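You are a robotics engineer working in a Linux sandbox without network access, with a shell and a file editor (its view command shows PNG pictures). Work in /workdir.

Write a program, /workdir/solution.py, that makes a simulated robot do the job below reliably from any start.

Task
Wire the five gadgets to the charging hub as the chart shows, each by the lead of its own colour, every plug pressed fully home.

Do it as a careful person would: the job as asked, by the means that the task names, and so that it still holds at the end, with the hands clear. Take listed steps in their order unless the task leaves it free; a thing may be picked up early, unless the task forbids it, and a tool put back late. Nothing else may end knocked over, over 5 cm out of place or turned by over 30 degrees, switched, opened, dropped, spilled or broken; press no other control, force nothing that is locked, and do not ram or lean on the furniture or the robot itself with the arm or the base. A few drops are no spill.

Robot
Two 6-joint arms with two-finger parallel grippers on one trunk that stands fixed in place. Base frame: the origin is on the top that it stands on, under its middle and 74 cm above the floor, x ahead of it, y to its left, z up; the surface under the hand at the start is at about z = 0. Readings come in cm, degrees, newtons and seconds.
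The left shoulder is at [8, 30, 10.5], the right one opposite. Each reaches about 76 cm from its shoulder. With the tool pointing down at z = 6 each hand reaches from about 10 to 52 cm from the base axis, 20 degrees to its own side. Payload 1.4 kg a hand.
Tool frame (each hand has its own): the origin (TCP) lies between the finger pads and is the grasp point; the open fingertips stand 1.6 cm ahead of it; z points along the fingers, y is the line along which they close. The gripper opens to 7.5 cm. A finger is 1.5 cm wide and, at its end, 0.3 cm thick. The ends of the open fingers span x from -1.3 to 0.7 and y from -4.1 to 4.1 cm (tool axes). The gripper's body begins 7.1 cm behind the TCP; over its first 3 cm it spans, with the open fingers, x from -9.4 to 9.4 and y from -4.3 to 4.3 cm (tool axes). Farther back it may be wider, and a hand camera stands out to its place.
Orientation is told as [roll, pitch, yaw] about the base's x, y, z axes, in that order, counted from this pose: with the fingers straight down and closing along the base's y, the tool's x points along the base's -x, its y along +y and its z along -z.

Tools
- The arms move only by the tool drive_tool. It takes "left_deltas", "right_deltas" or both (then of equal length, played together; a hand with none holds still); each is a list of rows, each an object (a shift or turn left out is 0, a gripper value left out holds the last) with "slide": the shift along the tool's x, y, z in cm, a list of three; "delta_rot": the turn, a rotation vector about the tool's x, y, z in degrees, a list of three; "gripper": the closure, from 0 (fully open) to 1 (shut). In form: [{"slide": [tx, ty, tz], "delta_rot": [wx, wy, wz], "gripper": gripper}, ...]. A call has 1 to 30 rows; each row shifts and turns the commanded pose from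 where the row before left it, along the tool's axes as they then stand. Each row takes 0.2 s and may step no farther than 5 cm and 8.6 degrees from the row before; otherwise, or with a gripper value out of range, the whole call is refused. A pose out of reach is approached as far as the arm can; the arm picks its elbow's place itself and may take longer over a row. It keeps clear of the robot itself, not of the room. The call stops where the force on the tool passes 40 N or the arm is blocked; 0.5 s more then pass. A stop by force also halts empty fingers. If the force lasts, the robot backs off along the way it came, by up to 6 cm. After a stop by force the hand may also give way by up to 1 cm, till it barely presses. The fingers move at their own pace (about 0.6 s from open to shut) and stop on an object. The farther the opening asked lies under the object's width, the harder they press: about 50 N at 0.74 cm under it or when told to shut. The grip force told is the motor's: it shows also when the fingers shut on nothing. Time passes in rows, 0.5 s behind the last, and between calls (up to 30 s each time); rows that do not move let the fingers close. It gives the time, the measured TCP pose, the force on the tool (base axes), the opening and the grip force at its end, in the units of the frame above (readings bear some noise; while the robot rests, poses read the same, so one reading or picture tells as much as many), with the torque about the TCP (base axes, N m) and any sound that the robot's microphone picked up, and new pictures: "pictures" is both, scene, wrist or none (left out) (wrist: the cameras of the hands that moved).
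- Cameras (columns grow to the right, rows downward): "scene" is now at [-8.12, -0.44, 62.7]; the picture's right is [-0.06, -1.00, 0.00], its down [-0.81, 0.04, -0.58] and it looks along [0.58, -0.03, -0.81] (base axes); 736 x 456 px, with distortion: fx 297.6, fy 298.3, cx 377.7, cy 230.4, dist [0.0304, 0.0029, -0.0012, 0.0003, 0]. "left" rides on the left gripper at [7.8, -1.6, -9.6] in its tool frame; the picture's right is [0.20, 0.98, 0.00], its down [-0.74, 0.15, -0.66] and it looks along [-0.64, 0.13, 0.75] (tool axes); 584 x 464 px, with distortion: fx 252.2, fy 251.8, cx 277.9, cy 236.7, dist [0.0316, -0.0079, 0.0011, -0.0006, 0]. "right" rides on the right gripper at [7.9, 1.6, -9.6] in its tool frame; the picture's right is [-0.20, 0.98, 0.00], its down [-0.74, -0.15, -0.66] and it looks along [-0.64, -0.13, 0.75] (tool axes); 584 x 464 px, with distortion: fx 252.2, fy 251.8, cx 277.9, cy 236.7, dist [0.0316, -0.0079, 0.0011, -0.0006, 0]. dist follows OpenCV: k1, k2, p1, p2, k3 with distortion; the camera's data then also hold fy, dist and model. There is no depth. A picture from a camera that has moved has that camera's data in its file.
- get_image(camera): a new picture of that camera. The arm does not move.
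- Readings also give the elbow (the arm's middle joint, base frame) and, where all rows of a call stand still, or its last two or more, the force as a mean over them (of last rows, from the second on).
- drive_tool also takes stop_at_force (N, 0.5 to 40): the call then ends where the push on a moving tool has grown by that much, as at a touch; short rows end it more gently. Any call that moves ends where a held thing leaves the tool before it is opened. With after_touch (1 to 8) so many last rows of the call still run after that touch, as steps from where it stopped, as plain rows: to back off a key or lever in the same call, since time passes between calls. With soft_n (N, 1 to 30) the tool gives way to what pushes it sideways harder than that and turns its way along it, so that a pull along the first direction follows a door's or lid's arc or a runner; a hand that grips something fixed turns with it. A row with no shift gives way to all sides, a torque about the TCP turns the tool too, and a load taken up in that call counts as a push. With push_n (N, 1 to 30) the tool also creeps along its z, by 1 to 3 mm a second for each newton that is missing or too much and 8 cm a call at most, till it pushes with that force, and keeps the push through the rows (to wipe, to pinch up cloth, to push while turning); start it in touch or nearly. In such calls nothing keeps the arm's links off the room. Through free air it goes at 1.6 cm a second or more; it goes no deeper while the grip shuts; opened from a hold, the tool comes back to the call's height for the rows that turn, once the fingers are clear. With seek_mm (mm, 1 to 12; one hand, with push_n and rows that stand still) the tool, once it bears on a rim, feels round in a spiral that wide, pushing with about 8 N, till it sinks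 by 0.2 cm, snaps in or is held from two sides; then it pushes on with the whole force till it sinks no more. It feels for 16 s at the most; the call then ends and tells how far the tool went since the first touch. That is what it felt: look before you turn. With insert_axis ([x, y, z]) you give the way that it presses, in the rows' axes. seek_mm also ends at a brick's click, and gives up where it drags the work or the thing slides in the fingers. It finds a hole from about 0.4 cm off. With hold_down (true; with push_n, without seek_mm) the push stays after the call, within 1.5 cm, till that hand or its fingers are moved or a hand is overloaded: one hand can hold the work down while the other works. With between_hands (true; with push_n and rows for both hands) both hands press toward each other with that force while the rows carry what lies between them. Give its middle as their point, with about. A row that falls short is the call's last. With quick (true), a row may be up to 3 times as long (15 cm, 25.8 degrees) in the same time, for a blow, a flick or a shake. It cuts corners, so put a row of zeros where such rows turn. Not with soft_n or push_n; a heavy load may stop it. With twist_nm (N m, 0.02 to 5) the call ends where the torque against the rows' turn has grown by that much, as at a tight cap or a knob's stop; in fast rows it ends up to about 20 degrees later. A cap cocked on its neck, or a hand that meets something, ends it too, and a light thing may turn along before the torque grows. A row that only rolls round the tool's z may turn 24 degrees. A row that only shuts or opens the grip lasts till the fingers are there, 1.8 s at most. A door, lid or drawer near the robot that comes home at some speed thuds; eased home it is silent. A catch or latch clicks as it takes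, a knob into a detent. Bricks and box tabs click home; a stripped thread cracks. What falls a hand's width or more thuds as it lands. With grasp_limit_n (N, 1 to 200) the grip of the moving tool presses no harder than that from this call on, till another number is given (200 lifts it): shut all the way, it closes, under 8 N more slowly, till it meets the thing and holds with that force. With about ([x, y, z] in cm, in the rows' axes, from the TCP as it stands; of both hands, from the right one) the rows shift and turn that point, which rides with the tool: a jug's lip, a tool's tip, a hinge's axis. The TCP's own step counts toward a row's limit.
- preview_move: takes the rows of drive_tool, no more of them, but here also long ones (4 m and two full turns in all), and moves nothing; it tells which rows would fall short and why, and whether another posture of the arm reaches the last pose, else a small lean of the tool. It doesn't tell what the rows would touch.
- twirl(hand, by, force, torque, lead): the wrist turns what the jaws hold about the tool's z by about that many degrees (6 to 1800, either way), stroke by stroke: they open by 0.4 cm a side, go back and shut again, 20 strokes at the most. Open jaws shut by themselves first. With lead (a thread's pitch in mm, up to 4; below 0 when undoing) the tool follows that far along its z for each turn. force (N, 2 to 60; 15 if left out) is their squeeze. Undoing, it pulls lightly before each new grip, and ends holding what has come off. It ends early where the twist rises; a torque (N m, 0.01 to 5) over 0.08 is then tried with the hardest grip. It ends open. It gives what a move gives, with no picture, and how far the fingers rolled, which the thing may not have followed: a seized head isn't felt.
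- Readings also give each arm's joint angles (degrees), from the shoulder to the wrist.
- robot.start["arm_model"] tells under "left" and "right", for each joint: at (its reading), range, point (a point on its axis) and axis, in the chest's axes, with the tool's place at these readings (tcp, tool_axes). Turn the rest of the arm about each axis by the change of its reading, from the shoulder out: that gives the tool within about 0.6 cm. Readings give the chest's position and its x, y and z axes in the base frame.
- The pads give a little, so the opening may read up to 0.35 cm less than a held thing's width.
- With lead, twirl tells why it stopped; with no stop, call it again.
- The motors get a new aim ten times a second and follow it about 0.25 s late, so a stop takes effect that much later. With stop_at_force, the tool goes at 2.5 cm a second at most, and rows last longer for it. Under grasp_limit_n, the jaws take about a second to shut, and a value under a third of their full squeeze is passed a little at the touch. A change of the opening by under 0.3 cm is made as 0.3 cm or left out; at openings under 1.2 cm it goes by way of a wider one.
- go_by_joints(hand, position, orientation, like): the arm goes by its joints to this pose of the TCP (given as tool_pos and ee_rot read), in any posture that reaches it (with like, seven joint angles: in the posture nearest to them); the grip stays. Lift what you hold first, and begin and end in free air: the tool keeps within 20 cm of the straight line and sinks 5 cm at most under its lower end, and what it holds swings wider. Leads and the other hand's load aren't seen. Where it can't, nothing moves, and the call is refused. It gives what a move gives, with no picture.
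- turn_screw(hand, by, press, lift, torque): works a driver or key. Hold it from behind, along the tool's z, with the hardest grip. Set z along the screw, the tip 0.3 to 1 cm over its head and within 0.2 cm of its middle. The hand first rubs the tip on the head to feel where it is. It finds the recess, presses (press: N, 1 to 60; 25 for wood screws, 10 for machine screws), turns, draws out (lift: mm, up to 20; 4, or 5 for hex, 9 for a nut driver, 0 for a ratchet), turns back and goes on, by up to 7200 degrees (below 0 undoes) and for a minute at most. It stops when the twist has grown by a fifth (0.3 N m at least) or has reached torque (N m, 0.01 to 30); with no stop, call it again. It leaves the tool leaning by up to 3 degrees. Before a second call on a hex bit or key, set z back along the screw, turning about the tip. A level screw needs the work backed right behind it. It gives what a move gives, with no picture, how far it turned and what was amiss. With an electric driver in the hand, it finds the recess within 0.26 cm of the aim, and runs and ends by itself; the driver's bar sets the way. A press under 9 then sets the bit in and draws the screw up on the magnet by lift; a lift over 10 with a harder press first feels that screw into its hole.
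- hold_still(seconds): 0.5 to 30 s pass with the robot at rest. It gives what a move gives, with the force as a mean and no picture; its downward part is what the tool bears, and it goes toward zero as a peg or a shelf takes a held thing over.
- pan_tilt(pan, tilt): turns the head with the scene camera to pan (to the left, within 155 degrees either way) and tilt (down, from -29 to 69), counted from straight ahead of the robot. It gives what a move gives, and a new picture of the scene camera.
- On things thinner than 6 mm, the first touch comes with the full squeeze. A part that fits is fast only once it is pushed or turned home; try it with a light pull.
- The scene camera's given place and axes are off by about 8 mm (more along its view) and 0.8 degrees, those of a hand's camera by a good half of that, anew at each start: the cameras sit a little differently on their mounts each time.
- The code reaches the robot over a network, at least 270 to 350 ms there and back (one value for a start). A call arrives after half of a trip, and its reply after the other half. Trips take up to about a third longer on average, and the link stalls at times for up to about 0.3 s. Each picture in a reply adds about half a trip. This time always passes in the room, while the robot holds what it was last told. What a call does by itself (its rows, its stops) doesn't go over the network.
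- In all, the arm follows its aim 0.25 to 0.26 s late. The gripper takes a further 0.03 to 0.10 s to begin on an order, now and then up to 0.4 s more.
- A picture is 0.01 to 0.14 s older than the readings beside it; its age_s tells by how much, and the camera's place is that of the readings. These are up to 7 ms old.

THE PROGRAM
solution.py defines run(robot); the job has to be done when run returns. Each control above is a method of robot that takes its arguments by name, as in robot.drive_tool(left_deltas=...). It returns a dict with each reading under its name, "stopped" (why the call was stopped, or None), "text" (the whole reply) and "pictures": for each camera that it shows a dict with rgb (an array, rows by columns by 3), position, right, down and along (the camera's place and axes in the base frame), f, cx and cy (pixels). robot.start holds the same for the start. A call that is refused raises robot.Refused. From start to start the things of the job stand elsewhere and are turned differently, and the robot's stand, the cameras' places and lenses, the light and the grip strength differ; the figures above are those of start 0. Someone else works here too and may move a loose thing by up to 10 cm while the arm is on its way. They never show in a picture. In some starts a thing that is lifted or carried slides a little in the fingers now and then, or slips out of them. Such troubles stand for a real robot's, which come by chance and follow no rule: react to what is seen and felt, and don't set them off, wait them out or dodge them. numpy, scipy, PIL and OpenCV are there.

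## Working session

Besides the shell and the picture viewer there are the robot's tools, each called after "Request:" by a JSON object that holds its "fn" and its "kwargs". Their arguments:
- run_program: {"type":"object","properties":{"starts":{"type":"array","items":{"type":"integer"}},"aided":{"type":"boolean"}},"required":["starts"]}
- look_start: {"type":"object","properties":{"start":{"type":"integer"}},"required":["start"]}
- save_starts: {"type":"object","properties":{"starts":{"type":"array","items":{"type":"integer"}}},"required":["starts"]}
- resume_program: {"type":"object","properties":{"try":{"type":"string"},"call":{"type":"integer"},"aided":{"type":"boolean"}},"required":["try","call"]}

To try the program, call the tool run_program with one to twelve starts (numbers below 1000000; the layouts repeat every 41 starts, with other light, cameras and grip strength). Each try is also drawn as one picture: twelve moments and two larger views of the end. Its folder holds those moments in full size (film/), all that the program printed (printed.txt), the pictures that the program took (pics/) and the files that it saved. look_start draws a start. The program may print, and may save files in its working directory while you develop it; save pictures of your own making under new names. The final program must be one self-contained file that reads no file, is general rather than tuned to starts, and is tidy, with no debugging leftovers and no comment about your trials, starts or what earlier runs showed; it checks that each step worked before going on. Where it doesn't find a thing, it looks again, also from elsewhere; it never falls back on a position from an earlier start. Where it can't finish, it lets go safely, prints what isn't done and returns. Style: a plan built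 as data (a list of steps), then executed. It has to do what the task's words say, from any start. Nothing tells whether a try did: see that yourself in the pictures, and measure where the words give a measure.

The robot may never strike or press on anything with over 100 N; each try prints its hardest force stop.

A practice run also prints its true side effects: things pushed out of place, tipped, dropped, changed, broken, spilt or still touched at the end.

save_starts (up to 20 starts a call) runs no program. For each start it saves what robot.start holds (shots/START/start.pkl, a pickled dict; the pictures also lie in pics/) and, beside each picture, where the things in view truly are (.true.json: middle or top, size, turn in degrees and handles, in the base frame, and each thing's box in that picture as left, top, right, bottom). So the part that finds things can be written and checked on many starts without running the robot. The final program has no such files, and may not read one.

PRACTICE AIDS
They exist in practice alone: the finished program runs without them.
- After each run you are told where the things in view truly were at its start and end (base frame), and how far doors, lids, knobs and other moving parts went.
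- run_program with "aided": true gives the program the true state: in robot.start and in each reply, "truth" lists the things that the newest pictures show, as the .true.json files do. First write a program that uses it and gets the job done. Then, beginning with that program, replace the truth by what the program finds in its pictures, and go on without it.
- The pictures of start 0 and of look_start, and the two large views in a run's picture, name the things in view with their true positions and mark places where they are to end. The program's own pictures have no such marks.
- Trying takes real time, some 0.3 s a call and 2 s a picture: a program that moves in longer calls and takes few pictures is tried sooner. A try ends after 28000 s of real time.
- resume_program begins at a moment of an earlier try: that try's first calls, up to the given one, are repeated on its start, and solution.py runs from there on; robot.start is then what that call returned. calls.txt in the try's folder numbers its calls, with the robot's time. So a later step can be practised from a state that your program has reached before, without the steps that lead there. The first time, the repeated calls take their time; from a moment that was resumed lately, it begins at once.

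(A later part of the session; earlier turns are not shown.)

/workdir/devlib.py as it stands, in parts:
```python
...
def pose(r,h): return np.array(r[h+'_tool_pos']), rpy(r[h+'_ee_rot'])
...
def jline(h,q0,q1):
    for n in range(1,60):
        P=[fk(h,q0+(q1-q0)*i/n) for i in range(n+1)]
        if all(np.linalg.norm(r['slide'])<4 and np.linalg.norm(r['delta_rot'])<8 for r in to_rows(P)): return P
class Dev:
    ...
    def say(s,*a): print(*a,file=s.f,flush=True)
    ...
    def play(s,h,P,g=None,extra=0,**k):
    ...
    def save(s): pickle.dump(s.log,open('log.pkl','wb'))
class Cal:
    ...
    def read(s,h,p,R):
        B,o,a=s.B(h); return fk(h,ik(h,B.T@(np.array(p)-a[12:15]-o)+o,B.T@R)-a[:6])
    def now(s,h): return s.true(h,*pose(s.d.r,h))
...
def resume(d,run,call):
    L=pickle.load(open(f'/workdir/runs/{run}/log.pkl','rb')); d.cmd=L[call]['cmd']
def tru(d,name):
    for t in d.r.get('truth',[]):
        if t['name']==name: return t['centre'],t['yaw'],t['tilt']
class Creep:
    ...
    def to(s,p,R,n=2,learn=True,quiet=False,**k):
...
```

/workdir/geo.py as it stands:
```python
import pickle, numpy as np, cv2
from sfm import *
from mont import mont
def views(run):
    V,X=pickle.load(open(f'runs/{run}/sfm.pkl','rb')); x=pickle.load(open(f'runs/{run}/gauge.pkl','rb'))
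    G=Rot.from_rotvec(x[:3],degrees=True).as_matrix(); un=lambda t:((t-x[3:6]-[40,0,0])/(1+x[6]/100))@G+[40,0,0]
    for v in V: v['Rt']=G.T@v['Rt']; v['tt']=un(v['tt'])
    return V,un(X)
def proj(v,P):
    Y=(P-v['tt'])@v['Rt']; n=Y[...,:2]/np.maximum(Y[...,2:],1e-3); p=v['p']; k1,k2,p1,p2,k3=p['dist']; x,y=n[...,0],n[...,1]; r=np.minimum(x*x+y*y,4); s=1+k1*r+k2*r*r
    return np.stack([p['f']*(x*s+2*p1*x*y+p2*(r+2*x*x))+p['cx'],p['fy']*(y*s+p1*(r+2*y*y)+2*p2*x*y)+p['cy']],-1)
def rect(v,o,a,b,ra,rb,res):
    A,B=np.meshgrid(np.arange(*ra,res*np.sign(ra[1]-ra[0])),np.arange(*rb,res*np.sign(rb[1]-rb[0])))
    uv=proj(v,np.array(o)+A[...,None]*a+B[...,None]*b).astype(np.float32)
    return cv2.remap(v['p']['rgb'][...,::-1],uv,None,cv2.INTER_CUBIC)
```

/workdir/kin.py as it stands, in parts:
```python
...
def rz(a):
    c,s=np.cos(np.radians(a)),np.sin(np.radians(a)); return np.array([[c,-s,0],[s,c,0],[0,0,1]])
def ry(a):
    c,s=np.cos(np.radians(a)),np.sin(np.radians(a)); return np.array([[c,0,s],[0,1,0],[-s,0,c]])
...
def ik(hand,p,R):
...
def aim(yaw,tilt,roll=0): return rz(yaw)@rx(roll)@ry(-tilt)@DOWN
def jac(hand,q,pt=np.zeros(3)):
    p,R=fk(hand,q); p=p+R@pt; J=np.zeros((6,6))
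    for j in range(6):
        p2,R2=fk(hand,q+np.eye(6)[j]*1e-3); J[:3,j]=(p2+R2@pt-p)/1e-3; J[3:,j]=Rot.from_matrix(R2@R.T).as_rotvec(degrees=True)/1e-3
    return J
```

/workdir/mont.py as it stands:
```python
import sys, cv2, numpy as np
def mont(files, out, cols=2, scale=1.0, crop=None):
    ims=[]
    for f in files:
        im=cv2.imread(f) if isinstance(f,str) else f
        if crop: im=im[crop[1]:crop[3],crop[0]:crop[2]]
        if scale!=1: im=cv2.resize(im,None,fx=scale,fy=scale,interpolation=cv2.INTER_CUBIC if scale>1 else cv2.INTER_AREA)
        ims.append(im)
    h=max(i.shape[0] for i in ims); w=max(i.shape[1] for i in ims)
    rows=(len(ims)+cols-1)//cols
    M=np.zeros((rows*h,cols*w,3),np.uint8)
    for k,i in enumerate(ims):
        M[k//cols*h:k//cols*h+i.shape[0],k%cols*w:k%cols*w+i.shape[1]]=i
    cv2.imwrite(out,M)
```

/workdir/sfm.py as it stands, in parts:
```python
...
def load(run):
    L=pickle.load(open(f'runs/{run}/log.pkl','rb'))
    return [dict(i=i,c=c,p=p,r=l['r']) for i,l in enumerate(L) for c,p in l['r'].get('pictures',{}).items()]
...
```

```bash
cd /workdir; python3 - <<'E'
from devlib import *
np.set_printoptions(precision=2,suppress=True,linewidth=170)
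for runs,h in ((['007_start0','008_start0'],'left'),(['006_start0'],'right'),(['006_start21'],'left'),(['006_start21'],'right')):
    A=[];T=[];D=[]
    for run in runs:
        L=[l for l in pickle.load(open(f'runs/{run}/log.pkl','rb')) if 'left_tool_pos' in l['r']]
        for a,l in zip(L,L[1:]):
            if h+'_deltas' not in l.get('args',{}): continue
            r=l['r']; q=ik(h,*pose(r,h)); J=jac(h,q); lead=ik(h,*l['cmd'][h])-q
            tau=-(J[:3].T@np.array(r[h+'_wrist_force'])/100*57.3+J[3:].T@np.array(r[h+'_torque']))
            A.append(lead);T.append(tau);D.append(q-ik(h,*pose(a['r'],h)))
    A=np.array(A);T=np.array(T);D=np.array(D); print(runs,h)
    for j in range(6):
        c=np.polyfit(A[:,j],T[:,j],1); print('  j',j,'kp Nm/deg %.3f  (%.1f Nm/rad) off %.2f resid %.2f'%(c[0],c[0]*57.3,c[1],np.std(np.polyval(c,A[:,j])-T[:,j])),' lead+',np.percentile(A[D[:,j]>1,j],[20,50,80]) if (D[:,j]>1).any() else'',' lead-',np.percentile(A[D[:,j]<-1,j],[20,50,80]))
E
```

```text
['007_start0', '008_start0'] left
  j 0 kp Nm/deg 0.701  (40.2 Nm/rad) off 0.11 resid 0.31  lead+ [0.19 0.23 0.26]  lead- [-0.3  -0.2  -0.14]
  j 1 kp Nm/deg 0.771  (44.2 Nm/rad) off -0.22 resid 0.69  lead+ [0.39 0.55 0.62]  lead- [-0.85 -0.73 -0.55]
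  j 2 kp Nm/deg 1.286  (73.7 Nm/rad) off -0.25 resid 0.34  lead+ [0.41 0.53 0.68]  lead- [-1.16 -0.9  -0.54]
  j 3 kp Nm/deg 0.250  (14.3 Nm/rad) off -0.10 resid 0.45  lead+ [-5.25 -3.96 -2.59]  lead- [-1.05 -0.76 -0.43]
  j 4 kp Nm/deg 0.184  (10.5 Nm/rad) off -0.00 resid 0.13  lead+ [-0.61 -0.32  0.32]  lead- [-0.58 -0.48 -0.35]
  j 5 kp Nm/deg 0.007  (0.4 Nm/rad) off -0.00 resid 0.04  lead+ [0.39 0.59 0.67]  lead- [-0.62 -0.32 -0.23]
['006_start0'] right
  j 0 kp Nm/deg 0.355  (20.3 Nm/rad) off -0.00 resid 0.25  lead+ [0.26 0.37 0.43]  lead- [-0.43 -0.4  -0.19]
  j 1 kp Nm/deg -0.278  (-16.0 Nm/rad) off 0.08 resid 0.30  lead+ [0.61 0.65 0.88]  lead- [-0.48 -0.33 -0.28]
  j 2 kp Nm/deg 0.795  (45.6 Nm/rad) off 0.04 resid 0.40  lead+ [0.33 0.56 0.73]  lead- [-1.39 -0.93 -0.84]
  j 3 kp Nm/deg -0.233  (-13.3 Nm/rad) off -0.07 resid 0.46  lead+ [0.56 0.61 0.75]  lead- [-0.63 -0.41 -0.36]
  j 4 kp Nm/deg -0.042  (-2.4 Nm/rad) off 0.02 resid 0.11  lead+ [0.43 0.55 0.67]  lead- [-0.61 -0.56 -0.43]
  j 5 kp Nm/deg 0.109  (6.2 Nm/rad) off 0.00 resid 0.07  lead+ [0.26 0.33 0.45]  lead- [-0.64 -0.53 -0.44]
['006_start21'] left
  j 0 kp Nm/deg 0.107  (6.1 Nm/rad) off -0.05 resid 0.23  lead+ [0.28 0.39 0.49]  lead- [-0.23 -0.16  0.06]
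  j 1 kp Nm/deg -0.262  (-15.0 Nm/rad) off 0.04 resid 0.33  lead+ [0.59 0.69 0.86]  lead- [-0.73 -0.56 -0.38]
  j 2 kp Nm/deg 1.113  (63.8 Nm/rad) off -0.21 resid 0.35  lead+ [0.43 0.63 0.72]  lead- [-1.01 -0.8  -0.65]
  j 3 kp Nm/deg -0.314  (-18.0 Nm/rad) off -0.18 resid 0.52  lead+ [0.42 0.69 0.71]  lead- [-0.83 -0.62 -0.51]
  j 4 kp Nm/deg 0.073  (4.2 Nm/rad) off -0.00 resid 0.10  lead+ [0.51 0.58 0.67]  lead- [-0.58 -0.52 -0.3 ]
  j 5 kp Nm/deg 0.040  (2.3 Nm/rad) off -0.00 resid 0.08  lead+ [0.64 0.66 0.7 ]  lead- [-0.46 -0.32 -0.2 ]
['006_start21'] right
  j 0 kp Nm/deg 0.122  (7.0 Nm/rad) off 0.06 resid 0.36  lead+ [0.07 0.18 0.38]  lead- [-0.38 -0.28  0.04]
  j 1 kp Nm/deg -0.084  (-4.8 Nm/rad) off 0.09 resid 0.43  lead+ [0.56 0.75 0.93]  lead- [-0.76 -0.6  -0.4 ]
  j 2 kp Nm/deg 0.940  (53.9 Nm/rad) off 0.08 resid 0.49  lead+ [0.27 0.55 0.68]  lead- [-1.2  -0.94 -0.82]
  j 3 kp Nm/deg -0.294  (-16.8 Nm/rad) off -0.02 resid 0.56  lead+ [0.5  0.62 0.92]  lead- [-0.66 -0.3  -0.13]
  j 4 kp Nm/deg -0.045  (-2.6 Nm/rad) off -0.01 resid 0.16  lead+ [0.35 0.44 0.6 ]  lead- [-0.81 -0.54 -0.27]
  j 5 kp Nm/deg 0.047  (2.7 Nm/rad) off -0.01 resid 0.10  lead+ [0.14 0.44 0.52]  lead- [-0.64 -0.45 -0.26]
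```

```bash
cd /workdir; cat >> devlib.py <<'E'
KP=np.array([80,80,80,10,10,10.])/57.3
def lead_for(h,q,F,pt):
    return jac(h,q,pt)[:3].T@np.array(F,float)*.573/KP
E
cat > solution.py <<'E'
import sys; sys.path.insert(0,'/workdir')
from devlib import *
np.set_printoptions(suppress=True,linewidth=200)
def run(robot):
    d=Dev(robot); c=Cal(d); resume(d,'007_start0',23); h='left'; k=Creep(d,c,h)
    R=aim(0,40); sock=np.array([44.05,4.4+7.2,2.65]); tcp=sock-R@[-.2,0,1.0]-[2.55,0,0]+[0,.05,.25]
    tip=R.T@[3.2,0,-.45]
    for dy,dz in [(0,.25),(0,.45)]:
        t=tcp+[0,dy,dz]; d.say('TRIAL',dy,dz)
        k.to(t+[-2,0,0],R,4,learn=False)
        k.to(t+[-1.2,0,0],R); k.to(t+[-.8,0,0],R); k.to(t+[-.45,0,0],R); d.say('   truth',tru(d,'blue wide plug'))
        q0=ik(h,*c.read(h,t+[-.3,0,0],R)); fr=ik(h,*d.cmd[h])-ik(h,*pose(d.r,h))
        for F in (2,4,7,10,14,18,22,26,14,0):
            d.play(h,jline(h,ik(h,*d.cmd[h]),q0+fr+lead_for(h,q0,[F,0,0],tip)),extra=2,pictures='wrist' if F in(10,18,26,0) else 'none'); p,Rn=c.now(h)
            d.say('     pos F',F,np.round(p+Rn@tip-t-R@tip,2),tru(d,'blue wide plug') if F in(10,18,26,0) else '')
        for F in (-5,-10,-15):
            d.play(h,jline(h,ik(h,*d.cmd[h]),q0+lead_for(h,q0,[F,0,0],tip)),extra=2); p,Rn=c.now(h)
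            d.say('     pos F',F,np.round(p+Rn@tip-t-R@tip,2))
            if (p-t)[0]<-1: break
    d.save()
E
cat > show.sh <<'E'
R=${1:-$(ls -d runs/* | tail -1)}; echo $R; sed -E 's/^([0-9]+) [lr] \[[^]]*\] err \[[^]]*\]/\1/; s/ [0-9.]+ [0-9.]+$//; s/ +/ /g; s/ e \[.*//' $R/log.txt | cut -c1-200 | awk '/^ (pos|true)/{printf "%s",$0;next}{printf "\n%s",$0}'
E
```

```text
(no output)
```

Request:
{"fn": "resume_program", "kwargs": {"try": "runs/007_start0", "call": 23, "aided": true}}

```text
start 0: the program crashed; ended at 63 s after 17 calls; force stops 0; side effects: blue plug a is still touched; picture: runs/009_start0/film.png
truly, at the start (base frame, cm): red lead middle [21.7, 26.8, 0.2]; red small plug middle [23.9, 40.2, 0.6], turned 0.0 degrees; blue lead middle [30.1, 24.4, 0.2]; blue wide plug middle [29.6, 34.5, 0.5], turned -10.0 degrees; blue small plug middle [33.9, 33.6, 0.5], turned -10.0 degrees; white lead middle [24.0, -9.8, 0.2]; white wide plug middle [21.2, -0.1, 0.5], turned 4.0 degrees; white small plug middle [25.6, 0.0, 0.5], turned 4.0 degrees; yellow lead middle [15.7, -26.2, 0.2]; yellow wide plug middle [13.3, -12.3, 0.5], turned 1.0 degrees; yellow small plug middle [17.7, -12.2, 0.6], turned 1.0 degrees; green lead middle [35.9, -27.3, 0.2]; green wide plug middle [37.0, -13.8, 0.5], turned 12.0 degrees; green small plug middle [41.3, -13.0, 0.5], turned 12.0 degrees; emergency lantern middle [45.6, -22.6, 7.5], turned -85.0 degrees; pocket radio middle [45.0, 32.5, 4.3], turned -94.0 degrees
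truly, at the end (base frame, cm): red lead middle [21.7, 26.8, 0.2]; red wide plug middle [19.5, 40.2, 0.5], turned 0.0 degrees; red small plug middle [23.9, 40.2, 0.6], turned 0.0 degrees; blue lead middle [28.8, 10.8, 0.4]; blue wide plug middle [37.6, 12.2, 0.7], turned -93.0 degrees; blue small plug middle [32.5, 20.1, 0.5], turned -14.0 degrees; white lead middle [24.0, -9.8, 0.2]; white wide plug middle [21.2, -0.1, 0.5], turned 4.0 degrees; white small plug middle [25.6, 0.0, 0.5], turned 4.0 degrees; yellow lead middle [15.7, -26.2, 0.2]; yellow wide plug middle [13.3, -12.3, 0.5], turned 1.0 degrees; yellow small plug middle [17.7, -12.2, 0.6], turned 1.0 degrees; green lead middle [35.9, -27.3, 0.2]; green wide plug middle [37.0, -13.8, 0.5], turned 12.0 degrees; green small plug middle [41.3, -13.0, 0.5], turned 12.0 degrees; battery pack middle [47.0, 20.5, 6.9], turned -87.0 degrees
Traceback (most recent call last):
  File "solution.py", line 10, in run
    k.to(t+[-2,0,0],R,4,learn=False)
    ~~~~^^^^^^^^^^^^^^^^^^^^^^^^^^^^
  File "/workdir/devlib.py", line 74, in to
    d.play(h,P,**k); q2=ik(h,*pose(d.r,h)); l=ik(h,*d.cmd[h])-q2
    ~~~~~~^^^^^^^^^
  File "/workdir/devlib.py", line 34, in play
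    r=s.call('drive_tool',**{h+'_deltas':rw},**k)
  File "/workdir/devlib.py", line 21, in call
    s.r=getattr(s.robot,name)(**k)
        ~~~~~~~~~~~~~~~~~~~~~^^^^^
Refused: row 1 steps farther than a row can; nothing moved
```

```bash
cd /workdir; bash show.sh
```

```text
runs/009_start0

TRIAL
1 [-0.7, -36.4, 2.6] F [2.3, -1.3, -0.3] w 1.7 true err [-0.07 -0.17 -0.15]
2 [-0.6, -36.1, 2.5] F [-1.7, 0.1, -0.2] w 1.7 true err [-0.02 0.23 -0.06]
3 [-0.6, -36.1, 2.4] F [-2.1, 0.9, -0.6] w 1.7 true err [-0.02 0.09 -0.01]
4 [-0.5, -36.2, 2.5] F [-1.6, 0.9, -0.5] w 1.7 true err [ 0.03 0.02 -0.07]
 truth ([41.1, 11.6, 2.6], -90.0, 89)
5 [-0.6, -36.2, 2.5] F [-6.3, 0.3, 1.2] w 1.7 pos F 2 [-0.26 0. 0.03] 
6 [-0.6, -36.3, 2.7] F [-4.6, 1.6, -0.4] w 1.7 pos F 4 [-0.12 0.02 0.14] 
7 [-0.9, -36.5, 3.0] F [-8.6, 0.2, -1.4] w 1.7 pos F 7 [-0.02 0.01 0.17] 
8 [-1.1, -36.8, 3.2] F [-10.9, 1.3, -1.9] w 1.7 pos F 10 [ 0.16 -0. 0.21] ([41.6, 11.7, 2.8], -90.0, 90)
 ## ['heard: snap']
9 [-1.5, -37.8, 3.8] F [-10.8, -0.6, -0.7] w 1.7 pos F 14 [ 0.69 -0.05 0.26] 
10 [-1.6, -37.9, 4.0] F [-18.5, 0.9, -1.5] w 1.7 pos F 18 [ 0.77 -0.07 0.34] ([42.0, 11.7, 2.8], -90.0, 91)
11 [-1.8, -38.0, 4.2] F [-21.7, 0.8, -2.4] w 1.7 pos F 22 [ 0.83 -0.1 0.36] 
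12 [-2.0, -38.1, 4.5] F [-25.2, 0.3, -1.3] w 1.7 pos F 26 [ 0.9 -0.1 0.42] ([42.0, 11.7, 2.8], -90.0, 91)
13 [-1.4, -37.8, 3.7] F [-9.7, -0.2, -2.1] w 1.7 pos F 14 [ 0.69 -0.05 0.26] 
14 [-0.7, -37.3, 2.6] F [1.4, 0.1, -1.7] w 1.7 pos F 0 [ 0.36 -0.06 0.12] ([42.0, 11.7, 2.8], -90.0, 91)
15 [-0.7, -36.9, 2.6] F [7.2, -0.4, -0.7] w 1.7 pos F -5 [ 0.23 -0.04 0.02]
 ## ['heard: pop']
16 [2.4, -28.1, -1.8] F [1.5, -0.1, 4.3] w 1.7 pos F -10 [-4.1 0.46 -2.33]
TRIAL
```

```bash
cd /workdir
cat > faces.py <<'E'
from geo import *
V,X=views('006_start0'); G=ry(-0.9)
for v in V: v['Rt']=G@v['Rt']; v['tt']=G@(v['tt']-[40,0,-.92])+[38.62,0.08,0]
pickle.dump(V,open('V0.pkl','wb'))
D={v['i']:v for v in V if v['i']>0}
for c in('left','right'):
    S=np.array([v['p']['rgb'].max(2) for v in V if v['c']==c]); m=cv2.dilate((np.percentile(S,80,axis=0)<90).astype(np.uint8),np.ones((7,7)))
    for v in V:
        if v['c']==c: v['m']=dict(v,p=dict(v['p'],rgb=np.dstack([255-255*m]*3)))
G={'hub':([43.5,4.5],0,0,[12,11,13,28,27,29,16,32],10.5,6),'battery':([47,20.5],3,4.25,[10,11,8,17,20,16],4.5,11.5),'radio':([45,32.5],-4,3,[8,9,10,20,17],6,8),'router':([48.1,-12.2],0,3.25,[14,13,27,26,15,33],4.5,10.5),'lantern':([45.6,-22.6],5,4,[26,24,25,33,36,27],4.5,6.5),'trap':([43.5,-37.6],-19,4.2,[25,24,36,33],5,6.5)}
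out=[];F={}
Z=np.array([0,0,1.])
for n,(c,yaw,hd,ids,hw,ht) in G.items():
    best=[]
    for dd in np.arange(-.8,.81,.04):
        R=rz(yaw); o=np.r_[c,0]-R[:,0]*(hd+dd); A=(o,R[:,1],Z,(hw-2,2-hw),(5.3,.6),.05)
        I=[rect(D[i],*A).astype(np.float32).mean(2) for i in ids]; M=np.array([(rect(D[i]['m'],*A)[...,0]>250).ravel() for i in ids])*1.
        I=np.array([np.clip(a-cv2.medianBlur(a.astype(np.uint8),21),-30,30).ravel() for a in I])*M
        N=(I@I.T)/np.sqrt((I*I)@M.T*(M@(I*I).T)+1); best.append((N.mean(),dd))
    s,dd=max(best); R=rz(yaw); o=np.r_[c,0]-R[:,0]*(hd+dd); print(n,round(s,2),'half depth',round(hd+dd,2),o)
    A=(o,R[:,1],Z,(hw,-hw),(ht,-.5),.025)
    I=np.array([rect(D[i],*A).astype(np.float32) for i in ids[:3]]); M=np.array([rect(D[i]['m'],*A)>250 for i in ids[:3]])*np.array([1,1e-3,1e-6])[:,None,None,None]+1e-12
    im=((I*M).sum(0)/M.sum(0)).astype(np.uint8); F[n]=(im.copy(),hw,ht)
    g=cv2.GaussianBlur(im.astype(np.float32).mean(2),(0,0),1); bg=cv2.medianBlur(g.astype(np.uint8),71); d=g-bg
    for sg in(1,-1):
        m=(sg*d>(22 if n!='router' else 25)).astype(np.uint8); k,lab,st,_=cv2.connectedComponentsWithStats(cv2.morphologyEx(m,cv2.MORPH_CLOSE,np.ones((1,15))))
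        for x,y,w,h,a in st[1:]:
            if a>60 and 6<h<90 and x>8 and x+w<im.shape[1]-8 and y>2 and y+h<im.shape[0]-25: print('    ',sg,'y %.2f z %.2f w %.2f h %.2f'%(hw-(x+w/2-.5)/40,ht-(y+h/2-.5)/40,w/40,h/40))
    out.append(np.clip(255*(im/255.)**.7,0,255).astype(np.uint8))
pickle.dump(F,open('F0.pkl','wb'))
pad=lambda l:np.hstack([np.pad(i,((max(j.shape[0] for j in l)-i.shape[0],0),(0,0),(0,0))) for i in l])
a=pad([out[0],out[4],out[5]]);b=pad(out[1:4]); cv2.imwrite('v/a.png',cv2.resize(np.vstack([a,np.pad(b,((0,0),(0,a.shape[1]-b.shape[1]),(0,0)))]),None,fx=.75,fy=.75,interpolation=cv2.INTER_AREA))
E
python3 faces.py
```

```text
hub 0.91 half depth 0.04 [43.46  4.5   0.  ]
     1 y 7.12 z 4.89 w 0.62 h 1.70
     1 y 3.54 z 4.85 w 0.95 h 1.68
     1 y -0.05 z 4.81 w 0.93 h 1.65
     1 y -3.65 z 4.79 w 0.97 h 1.65
     1 y -7.26 z 4.78 w 0.95 h 1.62
     1 y 3.56 z 2.84 w 1.55 h 0.80
     1 y 7.12 z 2.84 w 1.52 h 0.75
     1 y -0.05 z 2.79 w 1.57 h 0.80
     1 y -3.65 z 2.77 w 1.52 h 0.78
     1 y -7.29 z 2.75 w 1.55 h 0.78
     1 y 9.90 z 1.12 w 0.47 h 0.68
     -1 y -0.21 z 5.58 w 2.00 h 0.53
     -1 y -3.75 z 5.40 w 2.33 h 0.78
     -1 y -9.76 z 5.60 w 0.25 h 0.33
     -1 y 9.25 z 0.42 w 0.72 h 0.53
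battery 0.92 half depth 4.05 [42.96 20.29  0.  ]
     1 y -3.74 z 8.32 w 0.45 h 0.72
     1 y -0.01 z 8.21 w 4.20 h 0.65
     1 y 3.69 z 7.76 w 0.55 h 0.65
     1 y -0.01 z 4.71 w 5.55 h 0.95
     1 y -3.84 z 5.11 w 0.65 h 0.20
     1 y 0.01 z 1.22 w 2.40 h 0.78
     -1 y 3.11 z 10.85 w 0.65 h 1.02
     -1 y -3.85 z 2.72 w 0.62 h 1.43
     -1 y -0.01 z 2.86 w 0.85 h 0.25
     -1 y 3.69 z 2.43 w 0.35 h 0.47
radio 0.94 half depth 2.68 [42.33 32.69  0.  ]
     1 y 1.67 z 7.76 w 1.12 h 0.25
     1 y -5.11 z 7.47 w 0.50 h 0.28
     1 y 0.05 z 6.55 w 9.28 h 1.02
     1 y 0.08 z 4.76 w 4.83 h 1.15
     1 y 0.11 z 1.26 w 2.40 h 0.80
     -1 y -1.65 z 7.15 w 6.53 h 0.93
     -1 y 4.33 z 6.81 w 1.73 h 1.40
     -1 y 2.69 z 7.20 w 0.80 h 0.23
     -1 y 2.85 z 6.74 w 0.33 h 0.35
     -1 y -0.16 z 5.90 w 4.05 h 0.33
     -1 y 0.09 z 2.89 w 0.50 h 0.50
     -1 y 0.64 z 0.34 w 2.10 h 0.35
router 0.92 half depth 3.25 [ 44.85 -12.2    0.  ]
     1 y 1.56 z 9.70 w 1.95 h 0.38
     1 y -2.61 z 9.62 w 2.10 h 0.47
     1 y -2.86 z 5.16 w 0.65 h 0.40
     1 y -2.67 z 4.78 w 0.33 h 0.17
     1 y -2.70 z 4.14 w 0.42 h 0.50
     1 y 3.41 z 0.94 w 0.55 h 0.45
     1 y 0.05 z 0.75 w 1.02 h 0.33
     -1 y 1.45 z 7.95 w 0.42 h 0.42
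     -1 y 0.34 z 7.94 w 0.45 h 0.45
     -1 y -0.79 z 7.94 w 0.45 h 0.45
     -1 y -1.91 z 7.94 w 0.45 h 0.45
     -1 y -3.95 z 6.90 w 0.12 h 0.47
     -1 y -0.05 z 6.59 w 2.62 h 0.95
     -1 y -3.94 z 6.24 w 0.15 h 0.45
     -1 y -3.93 z 5.42 w 0.23 h 0.53
     -1 y -0.08 z 4.59 w 6.08 h 1.10
     -1 y -0.08 z 2.72 w 1.12 h 0.53
     -1 y -0.08 z 1.11 w 2.38 h 0.70
lantern 0.88 half depth 4.24 [ 41.38 -22.97   0.  ]
     1 y -3.38 z 5.86 w 1.52 h 0.95
     1 y 1.11 z 5.71 w 6.10 h 0.70
     1 y 4.19 z 3.89 w 0.15 h 1.60
     1 y 4.19 z 2.10 w 0.15 h 0.88
     -1 y 0.01 z 4.55 w 6.25 h 0.93
     -1 y 0.01 z 2.69 w 0.60 h 0.60
     -1 y -0.71 z 1.24 w 0.80 h 0.25
     -1 y 3.55 z 0.34 w 0.78 h 0.30
trap 0.45 half depth 4.4 [ 39.34 -36.17   0.  ]
     1 y 2.08 z 5.80 w 1.12 h 0.42
     1 y 4.35 z 5.39 w 0.62 h 0.25
     1 y -0.20 z 4.28 w 4.38 h 1.52
     1 y -0.22 z 0.80 w 2.48 h 0.78
     -1 y 0.05 z 6.12 w 1.23 h 0.47
     -1 y 1.20 z 5.26 w 0.38 h 0.40
     -1 y -1.45 z 5.03 w 0.88 h 0.78
     -1 y -0.22 z 2.47 w 0.82 h 0.23
```

View /workdir/v/a.png

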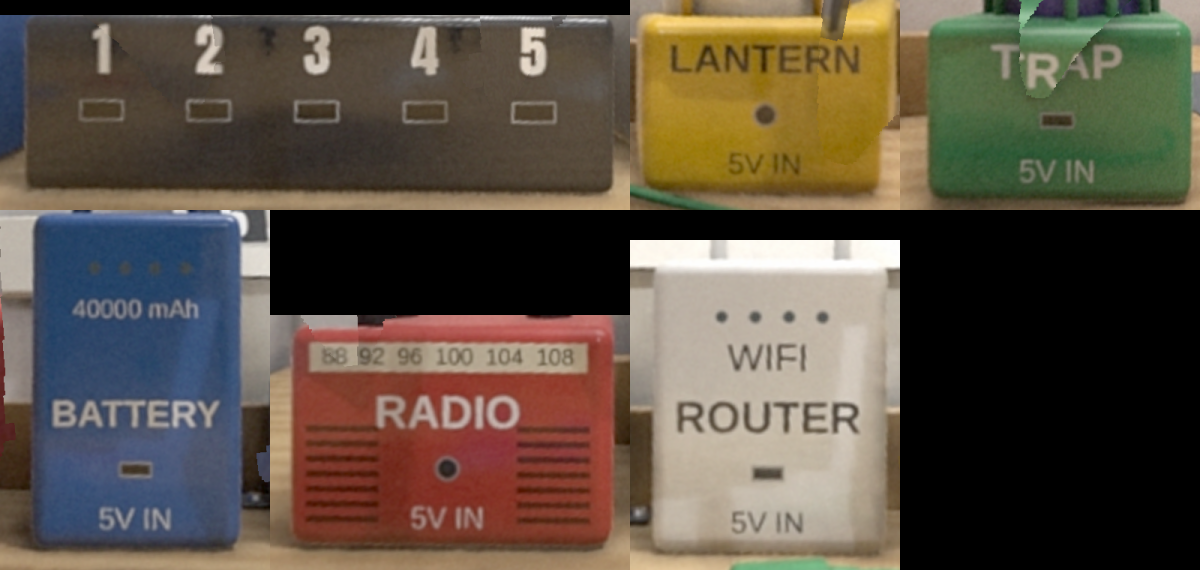

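```bash
cd /workdir && ls && cat kin.py && cat devlib.py
```

```text
F0.pkl
V0.pkl
__pycache__
cal0.pkl
cal0.py
devlib.py
faces.py
fiterr.py
gauge2.py
geo.py
kin.py
last.py
mont.py
pics
runs
sfm.py
shots
show.sh
solution.py
start0
tips.py
tr.py
v
import numpy as np
from scipy.spatial.transform import Rotation as Rot
SIDE = {"left": 1.0, "right": -1.0}
UPPER, FORE, CRANK, WRIST, HAND, OFFSET, SHOULDER_Z = 26.4, 24.5, 6.0, 7.4, 16.6, 4.4, 10.5
DOWN=np.diag([-1.,1,-1])
LOW=np.array([-145,-86,4,-86,-86,-116.]); HIGH=np.array([145,116,173,86,86,116.])
def rz(a):
    c,s=np.cos(np.radians(a)),np.sin(np.radians(a)); return np.array([[c,-s,0],[s,c,0],[0,0,1]])
def ry(a):
    c,s=np.cos(np.radians(a)),np.sin(np.radians(a)); return np.array([[c,0,s],[0,1,0],[-s,0,c]])
def rx(a):
    c,s=np.cos(np.radians(a)),np.sin(np.radians(a)); return np.array([[1,0,0],[0,c,-s],[0,s,c]])
def fk(hand,q):
    R=rz(q[0]); sh=np.array([6,30*SIDE[hand],SHOULDER_Z])+R@[2,0,0]
    R=R@ry(q[1]); el=sh+R@[0,0,UPPER]
    R=R@ry(q[2]); wr=el+R@[-CRANK,0,FORE]
    R=R@ry(q[3]); w2=wr+R@[0,0,WRIST]
    R=R@rx(q[4])@rz(q[5])
    return w2+R@[OFFSET,0,HAND],R
def joints(hand,j):
    s=SIDE[hand]
    return np.array([-s*j[0],j[1],j[3],j[4],-s*(j[5]-90),-s*j[6]])
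def ik(hand,p,R):
    w=p-R@[OFFSET,0,HAND]-[6,30*SIDE[hand],SHOULDER_Z]
    a=np.degrees(np.arctan2(w[1],w[0])); M=rz(-a)@R
    psi=np.degrees(np.arctan2(M[0,2],M[2,2]))%360
    if psi>300: psi-=360
    q4=np.degrees(np.arcsin(np.clip(-M[1,2],-1,1))); q5=np.degrees(np.arctan2(M[1,0],M[1,1]))
    u=np.hypot(w[0],w[1])-2-WRIST*np.sin(np.radians(psi)); v=w[2]-WRIST*np.cos(np.radians(psi))
    F=np.hypot(FORE,CRANK); c=(u*u+v*v-UPPER**2-F**2)/(2*UPPER*F)
    if abs(c)>1: return None
    b=np.arccos(c); q1=np.degrees(np.arctan2(u,v)-np.arctan2(F*np.sin(b),UPPER+F*c)); q2=np.degrees(b+np.arctan2(CRANK,FORE))
    return np.array([a,q1,q2,psi-q1-q2,q4,q5])
def ok(q): return q is not None and (q>LOW).all() and (q<HIGH).all()
def aim(yaw,tilt,roll=0): return rz(yaw)@rx(roll)@ry(-tilt)@DOWN
def jac(hand,q,pt=np.zeros(3)):
    p,R=fk(hand,q); p=p+R@pt; J=np.zeros((6,6))
    for j in range(6):
        p2,R2=fk(hand,q+np.eye(6)[j]*1e-3); J[:3,j]=(p2+R2@pt-p)/1e-3; J[3:,j]=Rot.from_matrix(R2@R.T).as_rotvec(degrees=True)/1e-3
    return J
import numpy as np, time, pickle
from kin import *
def rpy(r): return Rot.from_euler('xyz',r,degrees=True).as_matrix()@DOWN
def pose(r,h): return np.array(r[h+'_tool_pos']), rpy(r[h+'_ee_rot'])
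def to_rows(poses):
    return [dict(slide=(R0.T@(p1-p0)).tolist(),delta_rot=Rot.from_matrix(R0.T@R1).as_rotvec(degrees=True).tolist()) for (p0,R0),(p1,R1) in zip(poses,poses[1:])]
def line(p0,R0,p1,R1,step=3,ang=7):
    rv=Rot.from_matrix(R0.T@R1).as_rotvec()
    n=int(max(1,np.ceil(np.linalg.norm(p1-p0)/step),np.ceil(np.degrees(np.linalg.norm(rv))/ang)))
    return [(p0+(p1-p0)*i/n,R0@Rot.from_rotvec(rv*i/n).as_matrix()) for i in range(n+1)]
def jline(h,q0,q1):
    for n in range(1,60):
        P=[fk(h,q0+(q1-q0)*i/n) for i in range(n+1)]
        if all(np.linalg.norm(r['slide'])<4 and np.linalg.norm(r['delta_rot'])<8 for r in to_rows(P)): return P
class Dev:
    def __init__(s,robot):
        s.robot=robot; s.r=robot.start; s.log=[dict(kind='start',r=s.r)]
        s.cmd={h:pose(s.r,h) for h in('left','right')}; s.f=open('log.txt','w')
    def say(s,*a): print(*a,file=s.f,flush=True)
    def call(s,name,**k):
        s.r=getattr(s.robot,name)(**k)
        t=[l for l in s.r['text'].split('\n') if not l.startswith(('left_','right_','chest','head','t:','left joints','right joints'))]
        if t: s.say('   ##',t)
        if s.r['stopped'] or 'out of reach' in s.r['text']:
            for h in s.cmd:
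                if h+'_deltas' in k: s.cmd[h]=pose(s.r,h)
        s.log.append(dict(kind=name,args=k,r=s.r,cmd={h:(p.copy(),R.copy()) for h,(p,R) in s.cmd.items()})); return s.r
    def play(s,h,P,g=None,extra=0,**k):
        rw=to_rows(P)+[{}]*extra
        if g is not None: rw[0]=dict(rw[0],gripper=g)
        s.cmd[h]=P[-1]
        while len(rw)>30:
            s.call('drive_tool',**{h+'_deltas':rw[:30]}); rw=rw[30:]
        r=s.call('drive_tool',**{h+'_deltas':rw},**k)
        s.say(len(s.log)-1,h[0],np.round(P[-1][0],2),'err',np.round(pose(r,h)[0]-P[-1][0],2),r[h+'_ee_rot'],'F',r[h+'_wrist_force'],'w',r[h+'_width'],r[h+'_gripper_force'],r['t'])
        return r
    def go(s,h,p,R,step=3,**k):
        P=line(*s.cmd[h],np.array(p,float),R,step=step)
        if not all(ok(ik(h,*x)) for x in P[1:]): s.say('UNREACHABLE',p,[ik(h,*x) for x in P[1:] if not ok(ik(h,*x))][0]); return None
        return s.play(h,P,**k)
    def goq(s,h,q,**k): return s.play(h,jline(h,ik(h,*s.cmd[h]),np.array(q,float)),**k)
    def goj(s,h,p,R,**k):
        q=ik(h,np.array(p,float),R)
        if not ok(q): s.say('UNREACHABLE',p,q); return None
        return s.goq(h,q,**k)
    def save(s): pickle.dump(s.log,open('log.pkl','wb'))
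class Cal:
    def __init__(s,d): s.d=d; s.c=pickle.load(open('/workdir/cal0.pkl','rb'))
    def B(s,h): a=s.c[h][0]; return Rot.from_rotvec([a[15],a[16],0],degrees=True).as_matrix(),np.array([6,30*SIDE[h],0]),a
    def true(s,h,p,R):
        B,o,a=s.B(h); p,R=fk(h,ik(h,p,R)+a[:6]); return B@(p-o)+o+a[12:15],B@R
    def read(s,h,p,R):
        B,o,a=s.B(h); return fk(h,ik(h,B.T@(np.array(p)-a[12:15]-o)+o,B.T@R)-a[:6])
    def now(s,h): return s.true(h,*pose(s.d.r,h))
    def settle(s,h,p,R,n=3,**k):
        "drive the measured pose to the true pose p,R"
        qt=ik(h,*s.read(h,p,R))
        for i in range(n):
            e=qt-ik(h,*pose(s.d.r,h)); qc=ik(h,*s.d.cmd[h])
            s.d.play(h,[s.d.cmd[h],fk(h,qc+e)],**(k if i==n-1 else {}))
            s.d.say('     true err',np.round(s.now(h)[0]-p,2),'q err',np.round(qt-ik(h,*pose(s.d.r,h)),2),'lead',np.round(ik(h,*s.d.cmd[h])-ik(h,*pose(s.d.r,h)),2))
def resume(d,run,call):
    L=pickle.load(open(f'/workdir/runs/{run}/log.pkl','rb')); d.cmd=L[call]['cmd']
def tru(d,name):
    for t in d.r.get('truth',[]):
        if t['name']==name: return t['centre'],t['yaw'],t['tilt']
class Creep:
    def __init__(s,d,c,h):
        s.d,s.c,s.h=d,c,h; s.lead={1:np.array([.55,.55,.5,.3,.55,.65]),-1:np.array([-.5,-.5,-.6,-1.0,-.65,-.6])}
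    def to(s,p,R,n=2,learn=True,quiet=False,**k):
        d,h=s.d,s.h; qt=ik(h,*s.c.read(h,p,R)); q=ik(h,*pose(d.r,h)); qc=ik(h,*d.cmd[h]); e=qt-q
        lead=np.where(e>0,s.lead[1],s.lead[-1]); lead=np.where(abs(e)<.05,(s.lead[1]+s.lead[-1])/2,lead)
        P=[d.cmd[h]]+[fk(h,q+e*i/n+lead) for i in range(1,n+1)]
        d.play(h,P,**k); q2=ik(h,*pose(d.r,h)); l=ik(h,*d.cmd[h])-q2
        if learn:
            for j in range(6):
                if abs(e[j])>=.05: sg=1 if e[j]>0 else -1; s.lead[sg][j]+=.7*(l[j]-s.lead[sg][j])
        d.say('     true err',np.round(s.c.now(h)[0]-p,2),'e',np.round(e,1),'left',np.round(qt-q2,2))
KP=np.array([80,80,80,10,10,10.])/57.3
def lead_for(h,q,F,pt):
    return jac(h,q,pt)[:3].T@np.array(F,float)*.573/KP
```

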